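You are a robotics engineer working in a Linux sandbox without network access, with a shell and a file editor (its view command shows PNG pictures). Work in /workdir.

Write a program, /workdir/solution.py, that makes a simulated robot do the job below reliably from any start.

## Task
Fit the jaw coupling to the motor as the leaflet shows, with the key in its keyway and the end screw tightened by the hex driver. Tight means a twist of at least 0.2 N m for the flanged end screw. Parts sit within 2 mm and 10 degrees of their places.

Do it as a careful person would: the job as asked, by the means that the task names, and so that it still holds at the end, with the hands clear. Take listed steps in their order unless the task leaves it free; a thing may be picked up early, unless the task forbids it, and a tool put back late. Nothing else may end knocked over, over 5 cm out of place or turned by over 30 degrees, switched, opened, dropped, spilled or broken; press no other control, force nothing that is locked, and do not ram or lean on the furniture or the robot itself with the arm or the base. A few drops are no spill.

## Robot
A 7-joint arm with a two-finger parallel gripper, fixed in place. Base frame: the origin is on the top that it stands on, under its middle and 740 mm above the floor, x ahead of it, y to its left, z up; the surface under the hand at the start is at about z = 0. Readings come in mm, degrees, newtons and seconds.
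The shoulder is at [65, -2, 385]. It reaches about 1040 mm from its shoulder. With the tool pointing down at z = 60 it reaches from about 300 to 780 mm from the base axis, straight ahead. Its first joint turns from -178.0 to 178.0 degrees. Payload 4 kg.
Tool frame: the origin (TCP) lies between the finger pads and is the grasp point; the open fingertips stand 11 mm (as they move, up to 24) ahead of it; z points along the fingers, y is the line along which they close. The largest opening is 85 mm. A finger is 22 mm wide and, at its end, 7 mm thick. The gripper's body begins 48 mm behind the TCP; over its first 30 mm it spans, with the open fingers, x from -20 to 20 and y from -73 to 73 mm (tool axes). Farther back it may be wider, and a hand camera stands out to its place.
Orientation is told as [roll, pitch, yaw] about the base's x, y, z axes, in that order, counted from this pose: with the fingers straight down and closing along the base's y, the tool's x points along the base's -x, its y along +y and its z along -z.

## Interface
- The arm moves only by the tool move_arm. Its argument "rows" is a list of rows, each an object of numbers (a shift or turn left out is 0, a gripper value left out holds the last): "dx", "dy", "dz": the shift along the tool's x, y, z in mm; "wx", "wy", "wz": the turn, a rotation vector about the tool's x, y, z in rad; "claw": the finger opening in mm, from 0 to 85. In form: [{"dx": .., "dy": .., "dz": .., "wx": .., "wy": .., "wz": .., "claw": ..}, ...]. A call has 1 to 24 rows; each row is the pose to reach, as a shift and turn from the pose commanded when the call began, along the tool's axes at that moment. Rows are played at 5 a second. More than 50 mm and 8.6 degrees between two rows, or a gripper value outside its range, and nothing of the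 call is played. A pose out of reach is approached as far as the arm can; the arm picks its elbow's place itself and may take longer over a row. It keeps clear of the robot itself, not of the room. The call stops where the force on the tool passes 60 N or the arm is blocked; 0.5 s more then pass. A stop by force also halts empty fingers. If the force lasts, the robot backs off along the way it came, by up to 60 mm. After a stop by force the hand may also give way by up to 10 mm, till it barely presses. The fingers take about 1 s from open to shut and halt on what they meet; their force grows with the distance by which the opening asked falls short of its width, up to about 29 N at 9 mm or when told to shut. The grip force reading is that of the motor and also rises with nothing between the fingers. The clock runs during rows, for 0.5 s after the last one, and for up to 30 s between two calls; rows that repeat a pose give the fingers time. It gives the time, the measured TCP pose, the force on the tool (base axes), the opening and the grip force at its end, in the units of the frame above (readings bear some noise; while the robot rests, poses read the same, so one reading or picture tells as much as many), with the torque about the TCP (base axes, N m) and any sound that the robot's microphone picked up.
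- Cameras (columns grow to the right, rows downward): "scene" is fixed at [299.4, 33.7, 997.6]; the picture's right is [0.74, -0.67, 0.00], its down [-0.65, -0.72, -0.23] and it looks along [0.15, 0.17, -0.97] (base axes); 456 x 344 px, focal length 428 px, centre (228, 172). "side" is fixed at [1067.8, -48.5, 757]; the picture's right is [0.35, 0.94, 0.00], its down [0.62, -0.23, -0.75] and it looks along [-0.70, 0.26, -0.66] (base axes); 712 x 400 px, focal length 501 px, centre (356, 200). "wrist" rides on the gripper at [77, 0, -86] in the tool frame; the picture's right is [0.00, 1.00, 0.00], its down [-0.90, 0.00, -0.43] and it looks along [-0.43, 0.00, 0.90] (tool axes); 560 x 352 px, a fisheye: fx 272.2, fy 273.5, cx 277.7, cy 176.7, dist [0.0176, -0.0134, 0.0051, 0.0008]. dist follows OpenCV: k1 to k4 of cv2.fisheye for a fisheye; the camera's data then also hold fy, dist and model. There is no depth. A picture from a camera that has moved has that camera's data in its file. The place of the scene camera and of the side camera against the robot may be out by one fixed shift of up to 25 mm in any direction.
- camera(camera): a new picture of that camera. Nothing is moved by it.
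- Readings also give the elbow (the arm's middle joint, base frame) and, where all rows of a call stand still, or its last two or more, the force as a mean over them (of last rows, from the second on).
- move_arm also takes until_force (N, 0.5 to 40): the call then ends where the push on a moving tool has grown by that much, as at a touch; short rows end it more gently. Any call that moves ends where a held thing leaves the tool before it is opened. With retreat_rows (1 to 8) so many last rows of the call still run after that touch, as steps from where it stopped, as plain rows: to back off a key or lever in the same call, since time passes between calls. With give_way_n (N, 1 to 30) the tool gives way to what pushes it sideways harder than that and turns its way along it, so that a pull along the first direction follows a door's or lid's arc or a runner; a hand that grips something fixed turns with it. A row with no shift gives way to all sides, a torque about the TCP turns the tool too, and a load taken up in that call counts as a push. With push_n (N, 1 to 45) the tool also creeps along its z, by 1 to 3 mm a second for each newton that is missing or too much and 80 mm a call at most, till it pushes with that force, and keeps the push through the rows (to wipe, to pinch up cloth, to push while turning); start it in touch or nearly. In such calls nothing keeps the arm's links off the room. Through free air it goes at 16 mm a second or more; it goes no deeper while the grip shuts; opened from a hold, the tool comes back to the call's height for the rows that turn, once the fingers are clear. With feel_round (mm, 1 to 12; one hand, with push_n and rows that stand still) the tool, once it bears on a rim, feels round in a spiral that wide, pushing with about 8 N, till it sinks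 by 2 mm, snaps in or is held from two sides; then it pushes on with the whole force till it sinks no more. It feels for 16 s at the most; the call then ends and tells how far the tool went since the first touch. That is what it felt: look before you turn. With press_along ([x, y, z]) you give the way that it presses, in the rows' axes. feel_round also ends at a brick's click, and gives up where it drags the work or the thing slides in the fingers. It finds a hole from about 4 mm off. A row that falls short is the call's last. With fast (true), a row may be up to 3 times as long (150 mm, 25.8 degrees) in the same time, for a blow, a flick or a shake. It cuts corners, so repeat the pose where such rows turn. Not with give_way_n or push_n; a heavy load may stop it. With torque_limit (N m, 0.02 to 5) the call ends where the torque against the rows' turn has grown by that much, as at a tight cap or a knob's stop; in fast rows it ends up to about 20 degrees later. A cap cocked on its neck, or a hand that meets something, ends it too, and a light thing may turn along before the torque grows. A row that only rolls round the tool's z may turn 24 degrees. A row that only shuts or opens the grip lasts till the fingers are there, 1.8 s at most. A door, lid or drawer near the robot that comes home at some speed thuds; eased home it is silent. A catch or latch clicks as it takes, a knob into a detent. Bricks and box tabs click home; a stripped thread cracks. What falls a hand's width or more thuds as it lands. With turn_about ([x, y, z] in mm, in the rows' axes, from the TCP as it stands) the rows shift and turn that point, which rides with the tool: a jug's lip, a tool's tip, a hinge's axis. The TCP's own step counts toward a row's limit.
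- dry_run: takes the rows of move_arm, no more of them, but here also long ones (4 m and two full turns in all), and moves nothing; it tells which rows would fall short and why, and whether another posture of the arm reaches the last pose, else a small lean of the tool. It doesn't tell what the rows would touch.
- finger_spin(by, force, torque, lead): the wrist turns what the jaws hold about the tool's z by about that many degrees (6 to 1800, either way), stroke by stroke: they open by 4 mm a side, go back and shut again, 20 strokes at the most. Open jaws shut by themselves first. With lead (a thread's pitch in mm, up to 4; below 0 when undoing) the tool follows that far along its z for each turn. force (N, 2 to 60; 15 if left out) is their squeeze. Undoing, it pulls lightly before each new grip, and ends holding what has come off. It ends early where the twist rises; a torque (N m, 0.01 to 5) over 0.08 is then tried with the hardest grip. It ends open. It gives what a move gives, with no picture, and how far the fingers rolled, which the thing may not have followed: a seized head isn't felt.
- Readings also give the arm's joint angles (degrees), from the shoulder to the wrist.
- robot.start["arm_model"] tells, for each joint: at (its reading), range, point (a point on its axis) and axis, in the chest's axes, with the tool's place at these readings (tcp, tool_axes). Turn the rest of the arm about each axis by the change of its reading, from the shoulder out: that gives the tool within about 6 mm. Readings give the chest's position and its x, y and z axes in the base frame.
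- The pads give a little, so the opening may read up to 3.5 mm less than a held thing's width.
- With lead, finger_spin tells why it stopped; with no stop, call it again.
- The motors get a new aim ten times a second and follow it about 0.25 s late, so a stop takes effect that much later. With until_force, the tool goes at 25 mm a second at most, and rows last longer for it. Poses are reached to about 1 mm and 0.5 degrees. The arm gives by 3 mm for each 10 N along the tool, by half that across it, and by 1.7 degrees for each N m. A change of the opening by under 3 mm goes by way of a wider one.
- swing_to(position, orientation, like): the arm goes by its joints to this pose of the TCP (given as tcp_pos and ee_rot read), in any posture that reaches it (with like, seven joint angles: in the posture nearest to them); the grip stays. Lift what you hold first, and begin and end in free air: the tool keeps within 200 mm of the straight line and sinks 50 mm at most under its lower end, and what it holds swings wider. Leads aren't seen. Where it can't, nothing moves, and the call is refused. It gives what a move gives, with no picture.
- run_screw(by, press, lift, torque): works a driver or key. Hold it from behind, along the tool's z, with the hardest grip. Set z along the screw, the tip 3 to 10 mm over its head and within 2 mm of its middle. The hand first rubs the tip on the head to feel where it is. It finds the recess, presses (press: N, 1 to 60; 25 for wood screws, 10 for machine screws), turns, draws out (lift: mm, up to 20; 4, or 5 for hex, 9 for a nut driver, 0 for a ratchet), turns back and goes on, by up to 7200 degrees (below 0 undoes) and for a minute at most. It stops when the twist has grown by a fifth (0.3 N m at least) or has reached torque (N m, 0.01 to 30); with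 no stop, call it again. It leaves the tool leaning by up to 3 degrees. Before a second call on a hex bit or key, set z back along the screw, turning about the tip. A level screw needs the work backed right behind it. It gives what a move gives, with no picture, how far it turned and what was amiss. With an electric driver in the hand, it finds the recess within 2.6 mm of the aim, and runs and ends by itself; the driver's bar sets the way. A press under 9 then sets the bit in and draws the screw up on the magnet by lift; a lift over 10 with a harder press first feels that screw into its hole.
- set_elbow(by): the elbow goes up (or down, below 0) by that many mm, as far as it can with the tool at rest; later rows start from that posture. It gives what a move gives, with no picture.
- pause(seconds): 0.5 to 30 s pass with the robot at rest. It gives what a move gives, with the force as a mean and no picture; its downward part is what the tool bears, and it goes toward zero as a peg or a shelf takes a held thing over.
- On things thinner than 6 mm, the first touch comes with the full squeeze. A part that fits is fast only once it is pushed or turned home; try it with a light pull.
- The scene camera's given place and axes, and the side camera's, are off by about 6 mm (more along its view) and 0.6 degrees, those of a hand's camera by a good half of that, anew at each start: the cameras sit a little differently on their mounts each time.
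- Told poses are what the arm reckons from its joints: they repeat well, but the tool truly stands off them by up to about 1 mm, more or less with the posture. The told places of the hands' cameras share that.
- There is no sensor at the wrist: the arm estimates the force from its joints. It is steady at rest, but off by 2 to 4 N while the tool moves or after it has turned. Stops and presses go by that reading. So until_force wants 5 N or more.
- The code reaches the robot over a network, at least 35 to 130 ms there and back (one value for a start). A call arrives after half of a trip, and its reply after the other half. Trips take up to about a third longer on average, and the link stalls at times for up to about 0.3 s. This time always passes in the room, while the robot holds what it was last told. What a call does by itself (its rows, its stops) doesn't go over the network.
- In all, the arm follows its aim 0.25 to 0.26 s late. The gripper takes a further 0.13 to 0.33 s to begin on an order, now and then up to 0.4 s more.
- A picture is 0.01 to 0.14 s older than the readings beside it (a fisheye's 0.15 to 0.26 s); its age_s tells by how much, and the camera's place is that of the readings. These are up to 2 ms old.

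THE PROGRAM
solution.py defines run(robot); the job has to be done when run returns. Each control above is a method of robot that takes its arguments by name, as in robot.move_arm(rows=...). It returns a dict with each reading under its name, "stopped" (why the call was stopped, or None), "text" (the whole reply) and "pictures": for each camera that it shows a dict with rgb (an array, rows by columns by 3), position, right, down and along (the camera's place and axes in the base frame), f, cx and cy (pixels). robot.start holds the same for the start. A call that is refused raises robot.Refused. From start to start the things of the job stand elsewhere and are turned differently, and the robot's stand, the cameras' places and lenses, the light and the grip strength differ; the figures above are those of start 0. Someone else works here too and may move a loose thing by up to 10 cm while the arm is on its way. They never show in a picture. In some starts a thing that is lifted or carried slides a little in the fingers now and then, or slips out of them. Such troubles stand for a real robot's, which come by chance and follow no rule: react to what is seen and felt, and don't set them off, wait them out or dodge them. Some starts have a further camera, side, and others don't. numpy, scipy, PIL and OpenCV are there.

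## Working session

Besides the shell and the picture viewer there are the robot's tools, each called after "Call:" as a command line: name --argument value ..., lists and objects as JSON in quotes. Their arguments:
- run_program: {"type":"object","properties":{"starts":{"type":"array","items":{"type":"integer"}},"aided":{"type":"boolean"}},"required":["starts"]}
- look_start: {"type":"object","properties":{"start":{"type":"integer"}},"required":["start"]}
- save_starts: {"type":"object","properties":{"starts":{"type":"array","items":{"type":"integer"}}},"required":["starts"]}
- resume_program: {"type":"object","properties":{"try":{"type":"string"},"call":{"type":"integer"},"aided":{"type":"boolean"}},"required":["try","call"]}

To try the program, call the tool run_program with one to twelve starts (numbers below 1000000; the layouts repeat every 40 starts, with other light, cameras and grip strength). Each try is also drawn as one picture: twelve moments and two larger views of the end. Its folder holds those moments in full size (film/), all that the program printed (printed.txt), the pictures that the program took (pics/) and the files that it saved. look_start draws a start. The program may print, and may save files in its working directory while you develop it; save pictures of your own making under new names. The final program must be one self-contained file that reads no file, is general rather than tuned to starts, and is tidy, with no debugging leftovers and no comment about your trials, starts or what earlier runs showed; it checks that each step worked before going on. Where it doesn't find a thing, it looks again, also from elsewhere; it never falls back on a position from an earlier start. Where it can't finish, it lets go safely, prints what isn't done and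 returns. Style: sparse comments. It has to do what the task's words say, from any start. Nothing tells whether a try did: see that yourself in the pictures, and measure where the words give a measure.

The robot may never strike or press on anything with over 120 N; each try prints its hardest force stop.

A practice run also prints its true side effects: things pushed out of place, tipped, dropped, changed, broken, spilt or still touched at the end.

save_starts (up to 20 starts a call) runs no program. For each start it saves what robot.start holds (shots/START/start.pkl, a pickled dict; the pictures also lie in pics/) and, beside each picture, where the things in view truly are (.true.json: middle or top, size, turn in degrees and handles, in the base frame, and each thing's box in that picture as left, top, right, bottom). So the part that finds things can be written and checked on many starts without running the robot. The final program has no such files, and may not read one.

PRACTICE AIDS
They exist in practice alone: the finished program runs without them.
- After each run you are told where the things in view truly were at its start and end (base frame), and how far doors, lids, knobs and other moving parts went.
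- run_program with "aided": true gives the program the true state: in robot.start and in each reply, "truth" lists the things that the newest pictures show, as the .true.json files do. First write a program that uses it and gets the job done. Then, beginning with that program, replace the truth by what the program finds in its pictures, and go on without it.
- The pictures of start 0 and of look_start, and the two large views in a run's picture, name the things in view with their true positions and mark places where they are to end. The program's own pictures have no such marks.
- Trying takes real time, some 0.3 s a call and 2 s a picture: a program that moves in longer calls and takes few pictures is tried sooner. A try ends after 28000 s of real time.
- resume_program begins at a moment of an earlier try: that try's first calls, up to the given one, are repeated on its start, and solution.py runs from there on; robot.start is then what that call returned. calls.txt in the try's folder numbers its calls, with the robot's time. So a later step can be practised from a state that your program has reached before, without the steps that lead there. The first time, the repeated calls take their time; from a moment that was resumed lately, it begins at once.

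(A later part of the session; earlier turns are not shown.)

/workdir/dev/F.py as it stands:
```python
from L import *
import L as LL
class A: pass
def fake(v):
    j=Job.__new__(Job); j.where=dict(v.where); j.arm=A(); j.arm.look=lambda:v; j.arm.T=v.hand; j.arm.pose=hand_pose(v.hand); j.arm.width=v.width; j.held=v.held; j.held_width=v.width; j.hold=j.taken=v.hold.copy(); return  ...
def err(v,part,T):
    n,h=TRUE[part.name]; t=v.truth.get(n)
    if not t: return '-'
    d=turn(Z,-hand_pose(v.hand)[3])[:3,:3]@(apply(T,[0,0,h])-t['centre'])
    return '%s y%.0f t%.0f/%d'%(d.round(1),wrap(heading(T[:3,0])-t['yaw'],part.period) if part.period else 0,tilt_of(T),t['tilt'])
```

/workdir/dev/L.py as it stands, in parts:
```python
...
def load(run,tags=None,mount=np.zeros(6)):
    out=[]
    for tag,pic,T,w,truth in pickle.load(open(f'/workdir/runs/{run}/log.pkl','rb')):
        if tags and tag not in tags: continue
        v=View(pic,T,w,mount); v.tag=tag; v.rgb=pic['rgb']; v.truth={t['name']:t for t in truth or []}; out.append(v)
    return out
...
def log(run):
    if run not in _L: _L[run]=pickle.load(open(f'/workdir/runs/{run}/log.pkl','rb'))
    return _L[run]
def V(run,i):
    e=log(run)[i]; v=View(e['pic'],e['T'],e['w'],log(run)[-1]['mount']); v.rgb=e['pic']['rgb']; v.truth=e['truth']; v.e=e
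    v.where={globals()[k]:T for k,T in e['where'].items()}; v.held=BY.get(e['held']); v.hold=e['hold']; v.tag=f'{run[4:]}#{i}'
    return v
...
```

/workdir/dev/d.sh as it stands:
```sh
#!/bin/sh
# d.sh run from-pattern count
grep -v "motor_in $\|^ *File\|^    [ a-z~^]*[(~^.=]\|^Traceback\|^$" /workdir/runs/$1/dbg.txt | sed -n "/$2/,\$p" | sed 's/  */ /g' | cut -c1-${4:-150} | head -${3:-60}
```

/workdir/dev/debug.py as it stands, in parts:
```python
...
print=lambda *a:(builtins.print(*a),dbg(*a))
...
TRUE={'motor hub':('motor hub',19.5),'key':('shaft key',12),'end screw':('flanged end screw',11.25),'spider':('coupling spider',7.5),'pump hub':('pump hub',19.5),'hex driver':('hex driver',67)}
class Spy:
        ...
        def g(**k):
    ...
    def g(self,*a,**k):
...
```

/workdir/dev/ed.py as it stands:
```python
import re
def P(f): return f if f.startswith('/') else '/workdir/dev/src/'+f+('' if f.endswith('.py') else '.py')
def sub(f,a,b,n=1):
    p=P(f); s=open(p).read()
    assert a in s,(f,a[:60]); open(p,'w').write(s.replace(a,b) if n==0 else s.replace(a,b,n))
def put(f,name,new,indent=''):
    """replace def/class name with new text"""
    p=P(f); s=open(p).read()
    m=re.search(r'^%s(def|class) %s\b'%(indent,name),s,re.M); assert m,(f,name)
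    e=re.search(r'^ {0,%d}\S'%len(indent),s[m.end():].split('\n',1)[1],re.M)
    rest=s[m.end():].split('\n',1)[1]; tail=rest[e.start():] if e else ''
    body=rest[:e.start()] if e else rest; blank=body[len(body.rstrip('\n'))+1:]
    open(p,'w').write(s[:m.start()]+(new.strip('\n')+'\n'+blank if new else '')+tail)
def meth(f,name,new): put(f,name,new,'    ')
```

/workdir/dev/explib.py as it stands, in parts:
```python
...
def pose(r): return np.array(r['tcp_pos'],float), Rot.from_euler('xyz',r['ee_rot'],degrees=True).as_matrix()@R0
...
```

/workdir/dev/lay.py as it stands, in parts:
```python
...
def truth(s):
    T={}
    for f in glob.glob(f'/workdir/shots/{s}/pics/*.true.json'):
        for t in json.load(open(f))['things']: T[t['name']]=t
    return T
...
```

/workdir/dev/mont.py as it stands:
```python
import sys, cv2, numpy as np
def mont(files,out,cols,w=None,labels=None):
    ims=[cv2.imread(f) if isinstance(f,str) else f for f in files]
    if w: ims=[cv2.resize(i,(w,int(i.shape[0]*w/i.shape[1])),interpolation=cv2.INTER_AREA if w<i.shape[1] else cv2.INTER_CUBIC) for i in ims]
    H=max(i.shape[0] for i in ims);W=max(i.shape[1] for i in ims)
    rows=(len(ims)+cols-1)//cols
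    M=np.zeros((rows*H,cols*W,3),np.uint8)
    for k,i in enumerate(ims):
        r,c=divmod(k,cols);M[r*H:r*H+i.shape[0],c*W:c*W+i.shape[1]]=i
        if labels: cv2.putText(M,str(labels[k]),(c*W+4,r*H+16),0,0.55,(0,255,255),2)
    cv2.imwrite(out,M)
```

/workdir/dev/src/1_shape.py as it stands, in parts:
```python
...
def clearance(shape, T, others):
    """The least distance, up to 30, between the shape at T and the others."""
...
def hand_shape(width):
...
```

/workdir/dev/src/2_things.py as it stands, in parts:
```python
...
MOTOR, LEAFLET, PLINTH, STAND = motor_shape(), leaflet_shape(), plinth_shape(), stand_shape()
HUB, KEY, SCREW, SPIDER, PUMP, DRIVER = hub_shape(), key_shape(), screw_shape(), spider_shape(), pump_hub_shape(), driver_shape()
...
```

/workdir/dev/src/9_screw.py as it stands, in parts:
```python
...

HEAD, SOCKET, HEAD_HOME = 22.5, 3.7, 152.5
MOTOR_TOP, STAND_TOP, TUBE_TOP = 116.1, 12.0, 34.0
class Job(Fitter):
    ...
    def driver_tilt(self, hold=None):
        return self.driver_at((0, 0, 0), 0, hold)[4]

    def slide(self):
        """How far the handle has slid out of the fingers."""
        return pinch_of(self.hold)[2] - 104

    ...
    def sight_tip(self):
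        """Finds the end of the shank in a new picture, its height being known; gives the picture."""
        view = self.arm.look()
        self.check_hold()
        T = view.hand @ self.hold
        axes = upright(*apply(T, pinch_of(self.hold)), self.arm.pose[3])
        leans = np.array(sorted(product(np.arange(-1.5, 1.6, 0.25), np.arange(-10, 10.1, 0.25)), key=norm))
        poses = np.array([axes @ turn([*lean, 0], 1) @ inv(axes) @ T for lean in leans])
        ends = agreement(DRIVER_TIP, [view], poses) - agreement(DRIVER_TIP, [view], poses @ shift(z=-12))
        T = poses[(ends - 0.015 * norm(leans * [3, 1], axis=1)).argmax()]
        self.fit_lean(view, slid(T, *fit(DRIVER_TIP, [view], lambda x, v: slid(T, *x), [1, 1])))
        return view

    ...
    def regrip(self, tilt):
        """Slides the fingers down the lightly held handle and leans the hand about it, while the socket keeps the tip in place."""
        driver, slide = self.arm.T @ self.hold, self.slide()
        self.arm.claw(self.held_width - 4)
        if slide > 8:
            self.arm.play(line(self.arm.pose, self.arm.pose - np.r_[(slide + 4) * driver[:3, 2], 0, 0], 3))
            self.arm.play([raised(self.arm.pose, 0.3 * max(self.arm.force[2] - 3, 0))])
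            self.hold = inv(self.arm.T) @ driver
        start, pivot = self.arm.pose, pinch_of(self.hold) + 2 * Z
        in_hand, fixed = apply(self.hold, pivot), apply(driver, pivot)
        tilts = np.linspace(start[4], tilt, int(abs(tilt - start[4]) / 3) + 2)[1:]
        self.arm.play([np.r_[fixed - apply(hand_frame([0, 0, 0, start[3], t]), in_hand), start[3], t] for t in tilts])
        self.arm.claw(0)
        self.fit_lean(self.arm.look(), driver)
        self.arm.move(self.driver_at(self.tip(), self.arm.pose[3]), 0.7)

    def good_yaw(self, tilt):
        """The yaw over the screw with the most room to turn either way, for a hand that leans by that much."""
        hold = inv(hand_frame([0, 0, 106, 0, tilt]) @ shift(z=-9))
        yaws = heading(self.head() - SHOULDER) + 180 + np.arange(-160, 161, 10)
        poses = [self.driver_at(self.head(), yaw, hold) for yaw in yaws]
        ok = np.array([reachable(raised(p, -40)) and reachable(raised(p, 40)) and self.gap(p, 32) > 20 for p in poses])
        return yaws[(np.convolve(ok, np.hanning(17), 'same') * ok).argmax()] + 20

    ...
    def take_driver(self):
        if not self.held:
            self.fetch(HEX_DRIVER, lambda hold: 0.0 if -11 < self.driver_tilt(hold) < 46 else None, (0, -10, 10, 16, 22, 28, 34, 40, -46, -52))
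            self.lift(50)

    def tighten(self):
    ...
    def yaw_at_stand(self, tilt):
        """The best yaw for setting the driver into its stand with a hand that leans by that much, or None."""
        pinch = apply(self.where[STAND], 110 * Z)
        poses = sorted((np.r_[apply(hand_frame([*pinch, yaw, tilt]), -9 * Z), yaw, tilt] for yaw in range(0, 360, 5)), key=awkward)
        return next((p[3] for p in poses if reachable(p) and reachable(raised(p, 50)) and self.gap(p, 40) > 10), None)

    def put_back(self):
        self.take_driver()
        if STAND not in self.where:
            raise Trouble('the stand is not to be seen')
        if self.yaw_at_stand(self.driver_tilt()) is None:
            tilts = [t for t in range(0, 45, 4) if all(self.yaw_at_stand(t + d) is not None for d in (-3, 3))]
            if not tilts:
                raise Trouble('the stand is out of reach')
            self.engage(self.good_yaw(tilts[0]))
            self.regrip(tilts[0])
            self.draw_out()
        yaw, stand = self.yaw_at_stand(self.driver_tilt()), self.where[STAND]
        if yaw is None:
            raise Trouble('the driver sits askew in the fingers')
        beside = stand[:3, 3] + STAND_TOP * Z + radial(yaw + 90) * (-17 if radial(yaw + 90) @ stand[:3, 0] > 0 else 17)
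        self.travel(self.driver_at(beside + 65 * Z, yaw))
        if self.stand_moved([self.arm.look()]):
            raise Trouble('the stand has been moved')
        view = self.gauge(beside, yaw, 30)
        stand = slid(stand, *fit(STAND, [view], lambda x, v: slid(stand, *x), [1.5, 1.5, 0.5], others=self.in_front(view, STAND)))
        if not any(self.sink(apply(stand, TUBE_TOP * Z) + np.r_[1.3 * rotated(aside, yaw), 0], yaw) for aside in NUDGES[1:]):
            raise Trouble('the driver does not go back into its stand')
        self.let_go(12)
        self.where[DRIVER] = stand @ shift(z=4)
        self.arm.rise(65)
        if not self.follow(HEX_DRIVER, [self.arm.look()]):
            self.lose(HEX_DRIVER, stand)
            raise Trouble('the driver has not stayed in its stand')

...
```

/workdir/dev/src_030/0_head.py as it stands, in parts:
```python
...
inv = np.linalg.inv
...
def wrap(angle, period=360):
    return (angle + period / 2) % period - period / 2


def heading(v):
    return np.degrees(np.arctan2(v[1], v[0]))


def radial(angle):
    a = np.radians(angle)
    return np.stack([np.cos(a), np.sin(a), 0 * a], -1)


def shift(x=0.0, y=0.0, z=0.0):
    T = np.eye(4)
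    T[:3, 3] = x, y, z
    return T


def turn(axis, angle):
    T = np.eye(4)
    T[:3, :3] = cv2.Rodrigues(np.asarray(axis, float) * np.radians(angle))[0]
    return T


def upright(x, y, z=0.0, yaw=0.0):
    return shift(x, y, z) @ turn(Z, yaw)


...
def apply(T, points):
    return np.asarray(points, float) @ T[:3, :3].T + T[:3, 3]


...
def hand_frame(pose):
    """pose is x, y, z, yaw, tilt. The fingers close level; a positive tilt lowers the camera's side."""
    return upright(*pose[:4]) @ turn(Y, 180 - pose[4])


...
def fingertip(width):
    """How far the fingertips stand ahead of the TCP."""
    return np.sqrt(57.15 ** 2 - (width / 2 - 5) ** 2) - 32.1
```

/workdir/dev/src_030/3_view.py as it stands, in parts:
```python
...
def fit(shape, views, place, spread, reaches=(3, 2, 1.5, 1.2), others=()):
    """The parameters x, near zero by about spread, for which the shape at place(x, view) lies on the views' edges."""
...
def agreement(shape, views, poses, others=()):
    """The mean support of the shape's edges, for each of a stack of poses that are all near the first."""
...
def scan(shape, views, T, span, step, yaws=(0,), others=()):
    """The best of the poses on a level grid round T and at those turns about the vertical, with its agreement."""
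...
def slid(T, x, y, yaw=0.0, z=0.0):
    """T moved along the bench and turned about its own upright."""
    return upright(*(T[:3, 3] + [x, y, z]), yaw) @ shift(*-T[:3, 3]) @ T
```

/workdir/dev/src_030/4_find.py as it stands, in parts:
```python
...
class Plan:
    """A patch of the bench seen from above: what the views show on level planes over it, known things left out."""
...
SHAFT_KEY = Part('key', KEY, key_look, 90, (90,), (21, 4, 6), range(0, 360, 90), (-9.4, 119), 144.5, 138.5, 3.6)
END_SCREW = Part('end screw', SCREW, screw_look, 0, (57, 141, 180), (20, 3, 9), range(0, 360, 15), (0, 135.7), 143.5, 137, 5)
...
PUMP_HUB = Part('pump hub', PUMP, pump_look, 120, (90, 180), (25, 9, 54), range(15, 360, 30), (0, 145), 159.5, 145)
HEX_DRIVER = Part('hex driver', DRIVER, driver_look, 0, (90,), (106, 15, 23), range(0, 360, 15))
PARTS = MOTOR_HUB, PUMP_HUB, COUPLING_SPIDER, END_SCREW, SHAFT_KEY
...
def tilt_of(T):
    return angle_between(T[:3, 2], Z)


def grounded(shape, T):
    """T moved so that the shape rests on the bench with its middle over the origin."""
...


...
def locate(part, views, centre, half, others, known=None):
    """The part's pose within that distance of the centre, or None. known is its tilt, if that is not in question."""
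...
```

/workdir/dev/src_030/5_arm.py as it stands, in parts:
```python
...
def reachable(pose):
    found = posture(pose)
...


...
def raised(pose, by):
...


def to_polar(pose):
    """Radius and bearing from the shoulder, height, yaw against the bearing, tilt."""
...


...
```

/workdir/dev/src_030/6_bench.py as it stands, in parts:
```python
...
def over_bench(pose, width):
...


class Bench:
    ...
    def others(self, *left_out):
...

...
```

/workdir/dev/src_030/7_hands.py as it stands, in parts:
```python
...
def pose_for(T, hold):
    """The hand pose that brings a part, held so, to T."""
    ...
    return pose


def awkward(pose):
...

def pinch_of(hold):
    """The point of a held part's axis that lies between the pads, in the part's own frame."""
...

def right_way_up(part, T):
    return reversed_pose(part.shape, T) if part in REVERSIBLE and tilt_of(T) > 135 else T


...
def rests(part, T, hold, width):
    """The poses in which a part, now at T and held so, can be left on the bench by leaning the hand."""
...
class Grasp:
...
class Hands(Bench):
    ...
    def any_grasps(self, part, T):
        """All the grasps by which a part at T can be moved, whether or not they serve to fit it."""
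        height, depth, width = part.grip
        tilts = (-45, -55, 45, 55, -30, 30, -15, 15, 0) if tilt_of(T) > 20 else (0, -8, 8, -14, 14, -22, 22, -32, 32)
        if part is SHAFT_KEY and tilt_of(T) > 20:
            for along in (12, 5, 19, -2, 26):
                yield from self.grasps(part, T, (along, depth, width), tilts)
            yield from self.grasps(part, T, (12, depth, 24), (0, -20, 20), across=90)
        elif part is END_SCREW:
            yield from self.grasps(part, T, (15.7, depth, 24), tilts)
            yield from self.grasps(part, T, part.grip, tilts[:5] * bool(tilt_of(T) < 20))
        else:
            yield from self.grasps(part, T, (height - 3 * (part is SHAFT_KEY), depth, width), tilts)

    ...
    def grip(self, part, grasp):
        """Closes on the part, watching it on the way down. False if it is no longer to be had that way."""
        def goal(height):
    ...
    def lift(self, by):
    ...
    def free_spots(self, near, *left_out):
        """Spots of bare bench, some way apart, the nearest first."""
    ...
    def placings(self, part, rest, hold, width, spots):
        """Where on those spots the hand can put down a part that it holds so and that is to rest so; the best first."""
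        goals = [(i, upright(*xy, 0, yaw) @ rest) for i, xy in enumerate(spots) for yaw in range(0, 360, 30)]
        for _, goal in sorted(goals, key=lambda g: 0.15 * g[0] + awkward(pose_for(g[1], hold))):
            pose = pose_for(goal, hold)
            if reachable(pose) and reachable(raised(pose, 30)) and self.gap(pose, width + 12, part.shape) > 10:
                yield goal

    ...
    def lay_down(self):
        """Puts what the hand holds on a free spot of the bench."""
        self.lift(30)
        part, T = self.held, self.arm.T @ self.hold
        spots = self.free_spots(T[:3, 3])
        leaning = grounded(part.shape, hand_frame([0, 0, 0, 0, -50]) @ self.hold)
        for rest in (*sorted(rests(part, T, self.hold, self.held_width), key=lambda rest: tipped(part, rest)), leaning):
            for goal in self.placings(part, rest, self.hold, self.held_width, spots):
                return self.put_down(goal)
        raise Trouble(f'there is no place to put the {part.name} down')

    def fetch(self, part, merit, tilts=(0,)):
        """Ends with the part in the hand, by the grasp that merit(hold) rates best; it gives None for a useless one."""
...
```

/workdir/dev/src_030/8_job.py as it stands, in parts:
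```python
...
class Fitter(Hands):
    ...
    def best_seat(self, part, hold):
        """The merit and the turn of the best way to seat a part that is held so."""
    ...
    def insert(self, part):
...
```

```bash
cd /workdir/dev; python3 - <<'E'
from ed import *
sub('4_find',"(106, 15, 23)","(95, 4, 23)")
put('7_hands','pinch_of','''def pinch_of(hold, ahead=12):
    """The point of a held part's axis that lies that far ahead of the TCP, between the pads, in the part's own frame."""
    return Z * apply(inv(hold), ahead * Z)[2]
''')
meth('9_screw','slide','''
    def pivot(self):
        """The point of the driver that lies between the fingertips, about which it turns in them."""
        return pinch_of(self.hold, PIVOT)

    def slide(self):
        """How far the handle has slid out of the fingers."""
        return self.pivot()[2] - HEX_DRIVER.grip[0]
''')
sub('9_screw',"HEAD, SOCKET, HEAD_HOME = 22.5, 3.7, 152.5","HEAD, SOCKET, HEAD_HOME, PIVOT = 22.5, 3.7, 152.5, 21")
sub('9_screw',"axes = upright(*apply(T, pinch_of(self.hold)), self.arm.pose[3])","axes = upright(*apply(T, self.pivot()), self.arm.pose[3])")
sub('9_screw',"start, pivot = self.arm.pose, pinch_of(self.hold) + 2 * Z\n        in_hand, fixed = apply(self.hold, pivot), apply(driver, pivot)",
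 "start, in_hand = self.arm.pose, np.array([0, 0, PIVOT])\n        fixed = apply(self.arm.T, in_hand)")
sub('9_screw',"hold = inv(hand_frame([0, 0, 106, 0, tilt]) @ shift(z=-9))","hold = inv(hand_frame([0, 0, HEX_DRIVER.grip[0], 0, tilt]) @ shift(z=-PIVOT))")
sub('9_screw',"pinch = apply(self.where[STAND], 110 * Z)","pinch = apply(self.where[STAND], (HEX_DRIVER.grip[0] + 4) * Z)")
sub('9_screw',"tilt]), -9 * Z), yaw","tilt]), -PIVOT * Z), yaw")
sub('9_screw',"for d in (-3, 3))]","for d in (-3, 0, 3))]")
sub('7_hands','''        self.lift(30)
        part, T = self.held''','''        if not self.held:
            return
        self.lift(30)
        part, T = self.held''')
E
for r in /workdir/runs/030_* /workdir/runs/026_*; do echo "== $(basename $r)"; grep -B40 "TROUBLE.*slipped" $r/dbg.txt | grep "<grip True\|TROUBLE.*slipped\| insert\|put_down" | sed 's/  */ /g' | awk '/grip True/{g=$2;s=""} / insert|put_down/{s=$3"@"($2-g)} /TROUBLE/{print "   after",$2-g,"s",s,$0}' | cut -c1-120; done
```

```text
== 030_start10
   after 9 s TROUBLE@9  534 738 TROUBLE in insert the spider slipped out of the fingers
== 030_start11
== 030_start12
   after 7 s TROUBLE@7  720 934 TROUBLE in insert the pump hub slipped out of the fingers
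== 030_start13
== 030_start33
== 030_start39
   after 6 s   282 315 TROUBLE in engage the hex driver slipped out of the fingers
== 030_start4
== 030_start5
   after 5 s TROUBLE@5  81 112 TROUBLE in insert the motor hub slipped out of the fingers
   after 5 s TROUBLE@5  161 205 TROUBLE in insert the key slipped out of the fingers
   after 1 s   278 342 TROUBLE in mount the key slipped out of the fingers
   after 531 s   710 872 TROUBLE in turn_back the hex driver slipped out of the fingers
== 030_start6
   after 6 s   205 260 TROUBLE in engage the hex driver slipped out of the fingers
   after 796 s TROUBLE@796  741 1050 TROUBLE in put_down the hex driver slipped out of the fingers
== 030_start7
== 030_start8
== 030_start9
   after 2 s   78 104 TROUBLE in mount the motor hub slipped out of the fingers
   after 7 s TROUBLE@7  516 691 TROUBLE in insert the spider slipped out of the fingers
== 026_start0
== 026_start1
== 026_start23
   after 7 s TROUBLE@7  116 153 TROUBLE in insert the motor hub slipped out of the fingers
   after 5 s TROUBLE@5  619 831 TROUBLE in insert the pump hub slipped out of the fingers
== 026_start3
   after 1 s   582 736 TROUBLE in mount the pump hub slipped out of the fingers
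== 026_start33
   after 389 s   330 389 TROUBLE in twist the hex driver slipped out of the fingers
== 026_start39
   after 6 s TROUBLE@6  82 108 TROUBLE in insert the motor hub slipped out of the fingers
   after 3 s TROUBLE@3  673 687 TROUBLE in put_down the key slipped out of the fingers
== 026_start4
== 026_start8
```

```bash
cd /workdir/dev; cat t3.py | head -40; ./d.sh 030_start39 "tighten" 16 170 | grep -v 'motor_in\|follow\|twist\|<feel'; ./d.sh 030_start8 "mount key" 30 150 | grep -v 'motor_in\|twist\|<feel\|Trouble:'
```

```text
from F import *
import time
for run,i,part in (('026_start4',-1,END_SCREW),('026_start39',29,SHAFT_KEY),('026_start39',45,SHAFT_KEY),('026_start8',27,SHAFT_KEY)):
    v=V(run,i); j=fake(V(run,[k for k,e in enumerate(log(run)) if e['hold'] is not None][0])); j.held=None; j.where=dict(v.where)
    vs=[V(run,k) for k,e in enumerate(log(run)) if e['ctx'][:1]==['survey:']]
    j.open_wood=Plan(vs,j.where[MOTOR][:3,3],500,10)
    j.can_reach=lambda p,w:True; j.lift=lambda h:0
    def grip(part,g): print(' grasp',to_polar(pose_for(j.where[part.shape],g.hold)),g.width,g.opening,pinch_of(g.hold)); j.hold=g.hold; return len(got)==0 or True
    def put(goal):
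        print(' put',to_polar(pose_for(goal,j.hold)),goal[:3,3],tilt_of(goal)); j.where[part.shape]=reversed_pose(part.shape,goal) if part in REVERSIBLE and tilt_of(goal)>135 else goal
    got=[]; j.grip=grip; j.put_down=put
    t=time.time(); print(run,i); j.fetch(part,lambda hold:j.best_seat(part,hold)[0]); print(time.time()-t)
v=V('026_start0',55); print(pinch_of(V('026_start1',[k for k,e in enumerate(log('026_start1')) if e['held']=='hex driver'][0]).hold))
 260 291 tighten
 279 309 <grip True polar [361. -8. 120. -7. 0.] w 23.7/39
 280 310 engage 146.71
 281 314 STOP move_arm stopped in row 13: the held thing left the tool; the commanded pose is now the measured one [517.3, 210.2, 317.4] [0.6, -0.4, -0.6] 0.0
 281 314 SOUND heard thud
 282 315 TROUBLE in engage the hex driver slipped out of the fingers
 282 315 Trouble: the hex driver slipped out of the fingers.
 283 315 tighten
 283 315 search hex driver
 295 327 <examine #56 True err[ 1.3 1.4 -0.1] yaw0 tilt 90/90
 295 327 set_aside hex driver 
 295 327 TROUBLE in set_aside the hex driver lies where the hand cannot take it
 295 327 Trouble: the hex driver lies where the hand cannot take it.
 99 134 mount key
 99 134 set_aside key 
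 103 141 <follow #22 True err[ 1.3 0.3 -0. ] yaw-1 tilt 90/90
 103 141 <grip False polar [543. -20. 147. 31. -15.] w 13.2/13
 103 141 set_aside key 
 107 145 <follow #23 True err[1.3 0.3 0. ] yaw-0 tilt 90/90
 110 148 <follow #24 True err[1.5 0.1 0. ] yaw-0 tilt 90/90
 122 160 <grip False polar [542. -20. 88. 33. -15.] w 12.9/13
 122 160 search key
 134 175 <examine #28 True err[0.2 0.7 0.1] yaw18 tilt 90/90
 134 175 set_aside key 
 138 182 <follow #29 True err[1. 0.4 0. ] yaw17 tilt 90/90
 141 184 <follow #30 False err[1. 0.5 0. ] yaw17 tilt 90/90
 141 184 <grip False polar [543. -20. 88. 32. -15.] w 13.2/13
 141 184 search key
 153 199 <examine #33 True err[ 0.6 -0.1 -0. ] yaw18 tilt 90/90
 153 199 set_aside key 
 157 205 <follow #34 True err[-0.1 0.8 0. ] yaw18 tilt 90/90
 160 207 <follow #35 True err[1.6 0.7 0. ] yaw18 tilt 90/90
 173 221 <grip False polar [543. -20. 88. 33. -15.] w 12.9/13
 173 221 search key
 185 236 <examine #39 True err[-0. -0.3 0. ] yaw-2 tilt 90/90
 185 236 set_aside key 
 185 236 TROUBLE in set_aside the key lies where the hand cannot take it
 186 238 mount key
 186 238 set_aside key 
 186 238 TROUBLE in set_aside the key lies where the hand cannot take it
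```

```bash
cd /workdir/dev; cat > P.py <<'E'
from F import *
def planner(run,i):
    v=V(run,i); j=Job.__new__(Job); j.arm=A(); j.held=None; j.where=dict(v.where); j.last_seen={}
    vs=[V(run,k) for k,e in enumerate(log(run)) if e['ctx'][:1]==['survey:']]
    j.open_wood=Plan(vs,j.where[MOTOR][:3,3],500,10)
    j.can_reach=lambda p,w:True; j.lift=lambda h:0
    def grip(part,g): print(' grasp',to_polar(pose_for(j.where[part.shape],g.hold)).round(),g.width,g.opening,pinch_of(g.hold,21)[2].round(1)); j.hold=g.hold; j.part=part; return True
    def put(goal):
        print(' put',to_polar(pose_for(goal,j.hold)).round(),goal[:3,3],tilt_of(goal).round()); j.where[j.part.shape]=right_way_up(j.part,goal)
    j.grip=grip; j.put_down=put
    return j,v
def topdown(j,size=500,half=400,extra=()):
    im=np.full((size,size,3),255,np.uint8); c=np.array([450,0]); k=size/2/half
    for s,T in list(j.where.items())+list(extra):
        for p in s.pieces:
            q=apply(T,p); uv=(np.c_[-(q[:,1]-c[1]),-(q[:,0]-c[0])]*k+size/2).astype(np.int32)
            cv2.polylines(im,[cv2.convexHull(uv)],True,(0,0,0),1)
    return im
E
cat > /tmp/a.py <<'E'
import sys; sys.path.insert(0,'/workdir/dev')
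from P import *
j,v=planner('030_start39',57); T=j.where[DRIVER]; print(T[:3,3],T[:3,2])
gs=list(j.any_grasps(HEX_DRIVER,T)); print([(to_polar(pose_for(T,g.hold)).round().tolist(),[round(tilt_of(r)) for r in rests(HEX_DRIVER,T,g.hold,g.width)]) for g in gs])
print([round(j.driver_tilt(g.hold)) for g in gs])
j2,v2=planner('030_start8',40); T=j2.where[KEY]; print(T[:3,3],T[:3,2])
gs=list(j2.any_grasps(SHAFT_KEY,T)); print([(to_polar(pose_for(T,g.hold)).round().tolist(),[round(tilt_of(r)) for r in rests(SHAFT_KEY,T,g.hold,g.width)]) for g in gs])
cv2.imwrite('/tmp/a.png',np.hstack([topdown(j),topdown(j2)]))
E
timeout 300 python3 -u /tmp/a.py || python3 -c "
import sys; sys.path.insert(0,'/workdir/dev')
from L import *
print(len(log('030_start39')),len(log('030_start8')))"
```

```text
57 40Traceback (most recent call last):
  File "/tmp/a.py", line 3, in <module>
    j,v=planner('030_start39',57); T=j.where[DRIVER]; print(T[:3,3],T[:3,2])
        ~~~~~~~^^^^^^^^^^^^^^^^^^
  File "/workdir/dev/P.py", line 3, in planner
    v=V(run,i); j=Job.__new__(Job); j.arm=A(); j.held=None; j.where=dict(v.where); j.last_seen={}
  File "/workdir/dev/L.py", line 31, in V
    e=log(run)[i]; v=View(e['pic'],e['T'],e['w'],log(run)[-1]['mount']); v.rgb=e['pic']['rgb']; v.truth=e['truth']; v.e=e
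      ~~~~~~~~^^^
IndexError: list index out of range
```

```bash
cd /workdir/dev; cat >> P.py <<'E'
def seen(j,run,i,part):
    vs=[V(run,k) for k in (i-2,i-1,i)]; j.where[part.shape]=locate(part,vs,np.array(vs[-1].truth[TRUE[part.name][0]]['centre']),60,j.others(part.shape)); return j.where[part.shape]
E
sed -i "s/planner('030_start39',57); T=j.where\[DRIVER\]/planner('030_start39',56); T=seen(j,'030_start39',56,HEX_DRIVER)/; s/planner('030_start8',40); T=j2.where\[KEY\]/planner('030_start8',39); T=seen(j2,'030_start8',39,SHAFT_KEY)/" /tmp/a.py; timeout 300 python3 -u /tmp/a.py
```

```text
[375.78 129.41  11.96] [ 0.95 -0.32  0.  ]
[([418.0, 14.0, 33.0, 147.0, 0.0], [90]), ([403.0, 15.0, 24.0, -34.0, -55.0], [90]), ([409.0, 14.0, 30.0, -33.0, -30.0], [90]), ([426.0, 13.0, 30.0, -32.0, 30.0], [90]), ([413.0, 14.0, 32.0, -33.0, -15.0], [90]), ([422.0, 13.0, 32.0, -32.0, 15.0], [90]), ([418.0, 14.0, 33.0, -33.0, 0.0], [90])]
[90, -145, -120, -60, -105, -75, -90]
[ 577.96 -182.1     3.05] [0.98 0.19 0.  ]
[]
```

View /tmp/a.png

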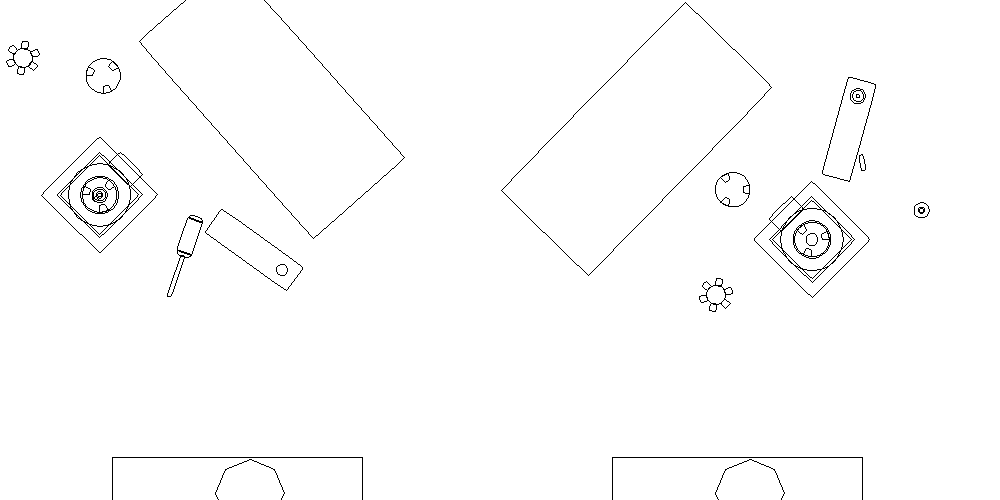

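```bash
cd /workdir/dev; python3 - <<'E'
from ed import *
sub('7_hands','''def right_way_up(''','''def bite(shape, hold, width):
    """How far a part, held so, reaches in between the pads."""
    x, y, z = apply(hold, shape.points).T
    return np.minimum(11 - abs(x), fingertip(width) - z)[abs(y) > width / 2 - 1.5].max(initial=0)


def right_way_up(''')
meth('7_hands','grasps','''
    def grasps(self, part, T, grip, tilts, across=0, asides=(0,)):
        """The grasps of the part at T that the arm reaches and that touch nothing else."""
        height, depth, width = grip
        floor = 0.9 + (T[2, 3] + 16 if grip == END_SCREW.grip else apply(T, part.shape.points)[:, 2].min())
        if 20 < tilt_of(T) < 160:
            yaws = heading(T[:3, 2]) + np.array([0, 180]) + across
        else:
            yaws = heading(T[:3, 0]) + 90 + np.array(part.faces)
        for yaw, tilt, aside in product(yaws, tilts, asides):
            pinch = apply(T, height * Z) + aside * radial(yaw)
            pose = np.r_[pinch - (fingertip(width) - depth) * hand_frame([0, 0, 0, yaw, tilt])[:3, 2], yaw, tilt]
            pose[2] += max(0, floor - apply(hand_frame(pose), hand_shape(width).points)[:, 2].min())
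            hold = inv(hand_frame(pose)) @ T
            if (overlap := bite(part.shape, hold, width)) > 2.2 and reachable(pose) and reachable(raised(pose, 60)):
                for room, least in ((16, 7), (7, 1.5)):
                    gap = self.gap(pose, width + room, part.shape)
                    if gap > least + self.caution:
                        yield Grasp(hold, width, width + room, min(gap, 12) / 2 + room / 3 + min(overlap, 4) - awkward(pose))
                        break
''')
sub('7_hands',"(12, depth, 24), (0, -20, 20), across=90)","(12, depth, 24), (0, -20, 20, -40, 40), 90, (0, -10, 10))")
sub('7_hands',"""            if reachable(pose) and reachable(raised(pose, 30)) and self.gap(pose, width + 12, part.shape) > 10:
""","""            room = min(self.gap(pose, width + 12, part.shape), clearance(part.shape, goal, self.others(part.shape)))
            if reachable(pose) and reachable(raised(pose, 30)) and room > 10:
""")
E
cat > /tmp/a.py <<'E'
import sys; sys.path.insert(0,'/workdir/dev')
from P import *
j,v=planner('030_start39',56); T=seen(j,'030_start39',56,HEX_DRIVER)
sp=j.free_spots(T[:3,3],DRIVER); print(np.array(sp).round().tolist())
G=upright(450,-100,0,0)@grounded(DRIVER,turn(Y,90))
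for yaw in range(0,360,45):
  G=upright(450,-150,0,yaw)@grounded(DRIVER,turn(Y,90))
  print(yaw,[(to_polar(pose_for(G,g.hold)).round().tolist()[2:],round(j.driver_tilt(g.hold))) for g in j.grasps(HEX_DRIVER,G,HEX_DRIVER.grip,(-40,-46,-52))])
t=time.time()
try: j.take_driver()
except Trouble as e: print(e)
print(time.time()-t)
j,v2=planner('030_start8',39); T=seen(j,'030_start8',39,SHAFT_KEY); t=time.time()
j.fetch(SHAFT_KEY,lambda hold:j.best_seat(SHAFT_KEY,hold)[0]); print(time.time()-t)
E
timeout 300 python3 -u /tmp/a.py
```

```text
[[378.0, 131.0], [338.0, 171.0], [378.0, 71.0], [348.0, 231.0], [288.0, 231.0], [318.0, 281.0], [368.0, 311.0], [248.0, 271.0], [278.0, 321.0], [408.0, 351.0], [328.0, 351.0], [208.0, 311.0], [368.0, 391.0], [238.0, 361.0], [288.0, 391.0], [428.0, 411.0]]
0 []
45 []
90 []
135 []
180 []
225 []
270 [([28.0, 116.0, -40.0], 50), ([26.0, 116.0, -46.0], 44), ([25.0, 116.0, -52.0], 38)]
315 []
 grasp [403.  15.  24. -34. -55.] 23 39 95.3
 put [445.  46.  24.  44. -55.] [368.04 243.38  11.95] 90.0
 grasp [ 470.   49.   25. -139.  -52.] 23 39 94.7
0.9887905120849609Traceback (most recent call last):
  File "/tmp/a.py", line 14, in <module>
    j.fetch(SHAFT_KEY,lambda hold:j.best_seat(SHAFT_KEY,hold)[0]); print(time.time()-t)
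    ~~~~~~~^^^^^^^^^^^^^^^^^^^^^^^^^^^^^^^^^^^^^^^^^^^^^^^^^^^^^^
  File "<string>", line 1286, in fetch
  File "<string>", line 1246, in set_aside
L.Trouble: the key lies where the hand cannot take it
```

```bash
cd /workdir/dev; cat > /tmp/a.py <<'E'
import sys; sys.path.insert(0,'/workdir/dev')
from P import *
j,v2=planner('030_start8',39); T=seen(j,'030_start8',39,SHAFT_KEY); t=time.time()
names={globals()[k]:k for k in 'MOTOR STAND DRIVER SCREW HUB PUMP SPIDER LEAFLET PLINTH'.split()}
print(clearance(KEY,T,[(STAND,j.where[STAND])]))
gs=list(j.any_grasps(SHAFT_KEY,T)); print([(to_polar(pose_for(T,g.hold)).round().tolist(),[round(tilt_of(r)) for r in rests(SHAFT_KEY,T,g.hold,g.width)]) for g in gs])
og=j.gap
def gap(pose,w,*lo):
    if w in(31,13): print(to_polar(pose).round()[2:],w,{names[s]:round(c) for s,P_ in j.others(*lo) if (c:=clearance(hand_shape(w),hand_frame(pose),[(s,P_)]))<3},over_bench(pose,w))
    return og(pose,w,*lo)
j.gap=gap
list(j.grasps(SHAFT_KEY,T,(12,4,24),(0,-20,20,-40,40),90,(-10,10)))
E
timeout 300 python3 -u /tmp/a.py
```

```text
3.6088559581770383
[]
[ 26. -59.   0.] 31 {'STAND': -1} True
[ 26. -61.   0.] 31 {'STAND': -5} True
[ 28. -60. -20.] 31 {'STAND': -2} True
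[ 28. -61.  20.] 31 {'STAND': -5} True
[ 27. -61. -40.] 31 {'MOTOR': -5, 'STAND': -2} True
[ 27. -60.  40.] 31 {'STAND': -5} True
[ 26. 119.   0.] 31 {'STAND': -5} True
[ 26. 121.   0.] 31 {'STAND': -1} True
[ 28. 119. -20.] 31 {'STAND': -5} True
[ 28. 120.  20.] 31 {'STAND': -2} True
[ 27. 120. -40.] 31 {'STAND': -5} True
[ 27. 119.  40.] 31 {'MOTOR': -5, 'STAND': -2} True
```

```bash
cd /workdir/dev; python3 - <<'E'
from ed import *
sub('7_hands',"across=0, asides=(0,)):","skews=(0,), asides=(0,)):")
sub('7_hands',"yaws = heading(T[:3, 2]) + np.array([0, 180]) + across","yaws = heading(T[:3, 2]) + np.add.outer([0, 180], skews).ravel()")
sub('7_hands',"min(overlap, 4) - awkward(pose))","min(overlap, 4) - awkward(pose))")
sub('7_hands',"""            for along in (12, 5, 19, -2, 26):
                yield from self.grasps(part, T, (along, depth, width), tilts)
            yield from self.grasps(part, T, (12, depth, 24), (0, -20, 20, -40, 40), 90, (0, -10, 10))
""","""            yield from self.grasps(part, T, (12, depth, width), tilts, asides=(0, -7, 7, -14, 14, -18, 18))
            yield from self.grasps(part, T, (12, depth, 24), (0, -20, 20), (90, 80, 100), (0, -10, 10))
""")
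E
cat > /tmp/a.py <<'E'
import sys; sys.path.insert(0,'/workdir/dev')
from P import *
for run,i in (('030_start8',23),('030_start8',34),('030_start8',39),('026_start8',27),('026_start39',29),('026_start39',45)):
    j,v2=planner(run,i); T=seen(j,run,i,SHAFT_KEY) if i==39 else j.where[KEY]; t=time.time()
    print(run,i,clearance(KEY,T,[(STAND,j.where[STAND])]),len(list(j.any_grasps(SHAFT_KEY,T))))
    try: j.fetch(SHAFT_KEY,lambda hold:j.best_seat(SHAFT_KEY,hold)[0])
    except Trouble as e: print(e)
    print(round(time.time()-t,1))
E
timeout 300 python3 -u /tmp/a.py; python3 - <<'E'
import json,glob
out=[]
for f in sorted(glob.glob('/workdir/shots/*/pics/*scene*.true.json'),key=lambda f:int(f.split('/')[3])):
    t=json.load(open(f)); t=t if isinstance(t,list) else t.get('things',t)
    out+=[(f.split('/')[3],x['name'],x.get('tilt')) for x in t if x.get('tilt',0)>8 and 'leaf' not in x['name']]
print(out)
E
```

```text
030_start8 23 6.066094225567415 4
 grasp [563. -20.  26. -69.   0.] 24 31 10.3
 put [606. -26.  26.  -4.   0.] [ 592.62 -270.45    3.  ] 90.0
 grasp [599. -28.  26.  98. -45.] 6 22 5.0
 put [600. -29.  34. -91.  45.] [ 596.73 -269.17   24.  ] 180.0
 grasp [600. -27.  42.  -3.   0.] 6 22 21.0
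3.3
030_start8 34 4.829016599576548 4
 grasp [564. -20.  25. -68.   0.] 24 31 10.3
 put [606. -26.  26.  -4.   0.] [ 592.62 -270.45    3.  ] 90.0
 grasp [599. -28.  26.  98. -45.] 6 22 5.0
 put [600. -29.  34. -91.  45.] [ 596.73 -269.17   24.  ] 180.0
 grasp [600. -27.  42.  -3.   0.] 6 22 21.0
3.3
030_start8 39 3.6088559581770383 2
 grasp [563. -20.  26. -69.   0.] 24 31 10.3
 put [606. -26.  26.  -4.   0.] [ 592.62 -270.45    3.  ] 90.0
 grasp [599. -28.  26.  98. -45.] 6 22 5.0
 put [600. -29.  34. -91.  45.] [ 596.73 -269.17   24.  ] 180.0
 grasp [600. -27.  42.  -3.   0.] 6 22 21.0
3.2
026_start8 27 5.270724982547279 4
 grasp [564. -20.  26. -69.   0.] 24 31 10.3
 put [610. -27.  26.  -3.   0.] [ 592.7  -280.44    3.  ] 90.0
 grasp [603. -29.  26.  99. -45.] 6 22 5.0
 put [604. -30.  34. -90.  45.] [ 596.8  -279.16   24.  ] 180.0
 grasp [605. -27.  42.  -3.   0.] 6 22 21.0
3.1
026_start39 29 9.234081193906547 31
 grasp [468.   9.  26.  38.   0.] 6 22 19.0
 put [380.  16.  26. -46.   0.] [407.71 116.4    3.  ] 90.0
 grasp [360.  20.  26. -50. -45.] 6 22 5.0
 put [381.  15.  34. -45.  45.] [408.1 110.4  24. ] 180.0
 grasp [365.  18.  42.  42.   0.] 6 22 21.0
3.7
026_start39 45 30.0 43
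 grasp [340.  17.  26.  13.   0.] 6 22 12.0
 put [331.  16.  26. -46.   0.] [367.71  96.4    3.  ] 90.0
 grasp [319.  18.  24. -48. -55.] 6 22 12.0
 put [344.  17.  29. -17.  35.] [368.1 100.4  24. ] 180.0
 grasp [324.  18.  42. -18.   0.] 6 22 21.0
2.6
[('8', 'shaft key', 90), ('39', 'shaft key', 90)]
```

```bash
cd /workdir/dev; cat t6.py | head -30; cat > /tmp/a.py <<'E'
import sys; sys.path.insert(0,'/workdir/dev')
from P import *
for run in sorted(glob.glob('/workdir/runs/030_*')):
    run=run.split('/')[-1]
    vs=[V(run,k) for k,e in enumerate(log(run)) if e['ctx'][:1]==['survey:']]; v=V(run,len(vs)); M=v.where[MOTOR]; T=v.where[LEAFLET]; others=[(MOTOR,M),(PLINTH,np.eye(4))]
    tr=[t for u in vs for n,t in u.truth.items() if 'leaf' in n or 'instr' in n][0]
    def e(T): return (inv(T)@np.r_[tr['centre'],1])[:2].round(1), round(wrap(heading(T[:3,0])-tr['yaw'],90),1), agreement(LEAFLET,vs,T[None],others)[0].round(2)
    T2=scan(LEAFLET,vs,T,14,2,(0,-1.5,1.5,-3,3),others)[1]; T2=slid(T2,*fit(LEAFLET,vs,lambda x,v:slid(T2,*x),[3,3,1],others=others))
    print(run,e(T),e(T2))
print(tr)
E
timeout 500 python3 -u /tmp/a.py
```

```text
from F import *
for run in sorted(glob.glob('/workdir/runs/02[56]_*')):
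    run=run.split('/')[-1]; L_=log(run); idx=[k for k,e in enumerate(L_) if e['ctx'][:1]==['survey:']]
    vs=[V(run,k) for k in idx]; w=V(run,idx[-1]+1).where; c=w[MOTOR][:3,3]
    o=[(s,w[s]) for s in (PLINTH,MOTOR,LEAFLET)]; S=find_stand(vs,c,o); o.append((STAND,S))
    D=locate(HEX_DRIVER,vs,c,440,o); print(run,(S-w[STAND])[:3,3],round(turned(S,w[STAND])),(D-w[DRIVER])[:3,3],tilt_of(D))
run='026_start33'
for idx in ((48,49,50),(51,52,53,54,55,56,57,58),(70,71,72)):
    vs=[V(run,k) for k in idx]; o=oth(vs[0],DRIVER); D=locate(HEX_DRIVER,vs,vs[0].where[MOTOR][:3,3],440,o)
    print(idx,None if D is None else (apply(D,DRIVER.middle),tilt_of(D),heading(D[:3,2])),[v.truth.get('hex driver') for v in vs if 'hex driver' in v.truth][:1])
030_start10 (array([ 0.6, -0. ]), np.float64(-0.2), np.float64(0.9)) (array([ 0.5, -0. ]), np.float64(-0.2), np.float64(0.9))
030_start11 (array([1.1, 0.1]), np.float64(0.4), np.float64(0.95)) (array([1.1, 0.1]), np.float64(0.4), np.float64(0.95))
030_start12 (array([-0.3, -1.8]), np.float64(-0.2), np.float64(0.95)) (array([-0.2, -1.7]), np.float64(-0.3), np.float64(0.95))
030_start13 (array([-7.1,  0.4]), np.float64(-0.4), np.float64(0.73)) (array([0.9, 0.5]), np.float64(-0.4), np.float64(0.94))
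030_start33 (array([-0.1, -0.4]), np.float64(-0.4), np.float64(0.94)) (array([-0. , -0.6]), np.float64(-0.4), np.float64(0.94))
030_start39 (array([ 1.3, -0.8]), np.float64(-0.5), np.float64(0.94)) (array([ 1.2, -0.9]), np.float64(-0.5), np.float64(0.94))
030_start4 (array([ 0.1, -0.5]), np.float64(-0.3), np.float64(0.97)) (array([ 0. , -0.4]), np.float64(-0.3), np.float64(0.97))
030_start5 (array([0.3, 0.7]), np.float64(0.1), np.float64(0.96)) (array([0.4, 0.7]), np.float64(0.0), np.float64(0.95))
030_start6 (array([0.5, 0.4]), np.float64(-0.2), np.float64(0.96)) (array([0.6, 0.3]), np.float64(-0.2), np.float64(0.96))
030_start7 (array([-0.7, -0.6]), np.float64(0.1), np.float64(0.96)) (array([-0.6, -0.7]), np.float64(0.0), np.float64(0.96))
030_start8 (array([0.3, 0. ]), np.float64(0.6), np.float64(0.94)) (array([ 0.3, -0. ]), np.float64(0.6), np.float64(0.94))
030_start9 (array([0.2, 0.5]), np.float64(-0.4), np.float64(0.95)) (array([0.2, 0.4]), np.float64(-0.4), np.float64(0.95))
{'name': 'leaflet', 'centre': [479.0, -500.0, 133.0], 'size': [420.0, 193.0, 265.0], 'yaw': 179.0, 'tilt': 0, 'foot_top_z': [0.0, 265.0]}
```

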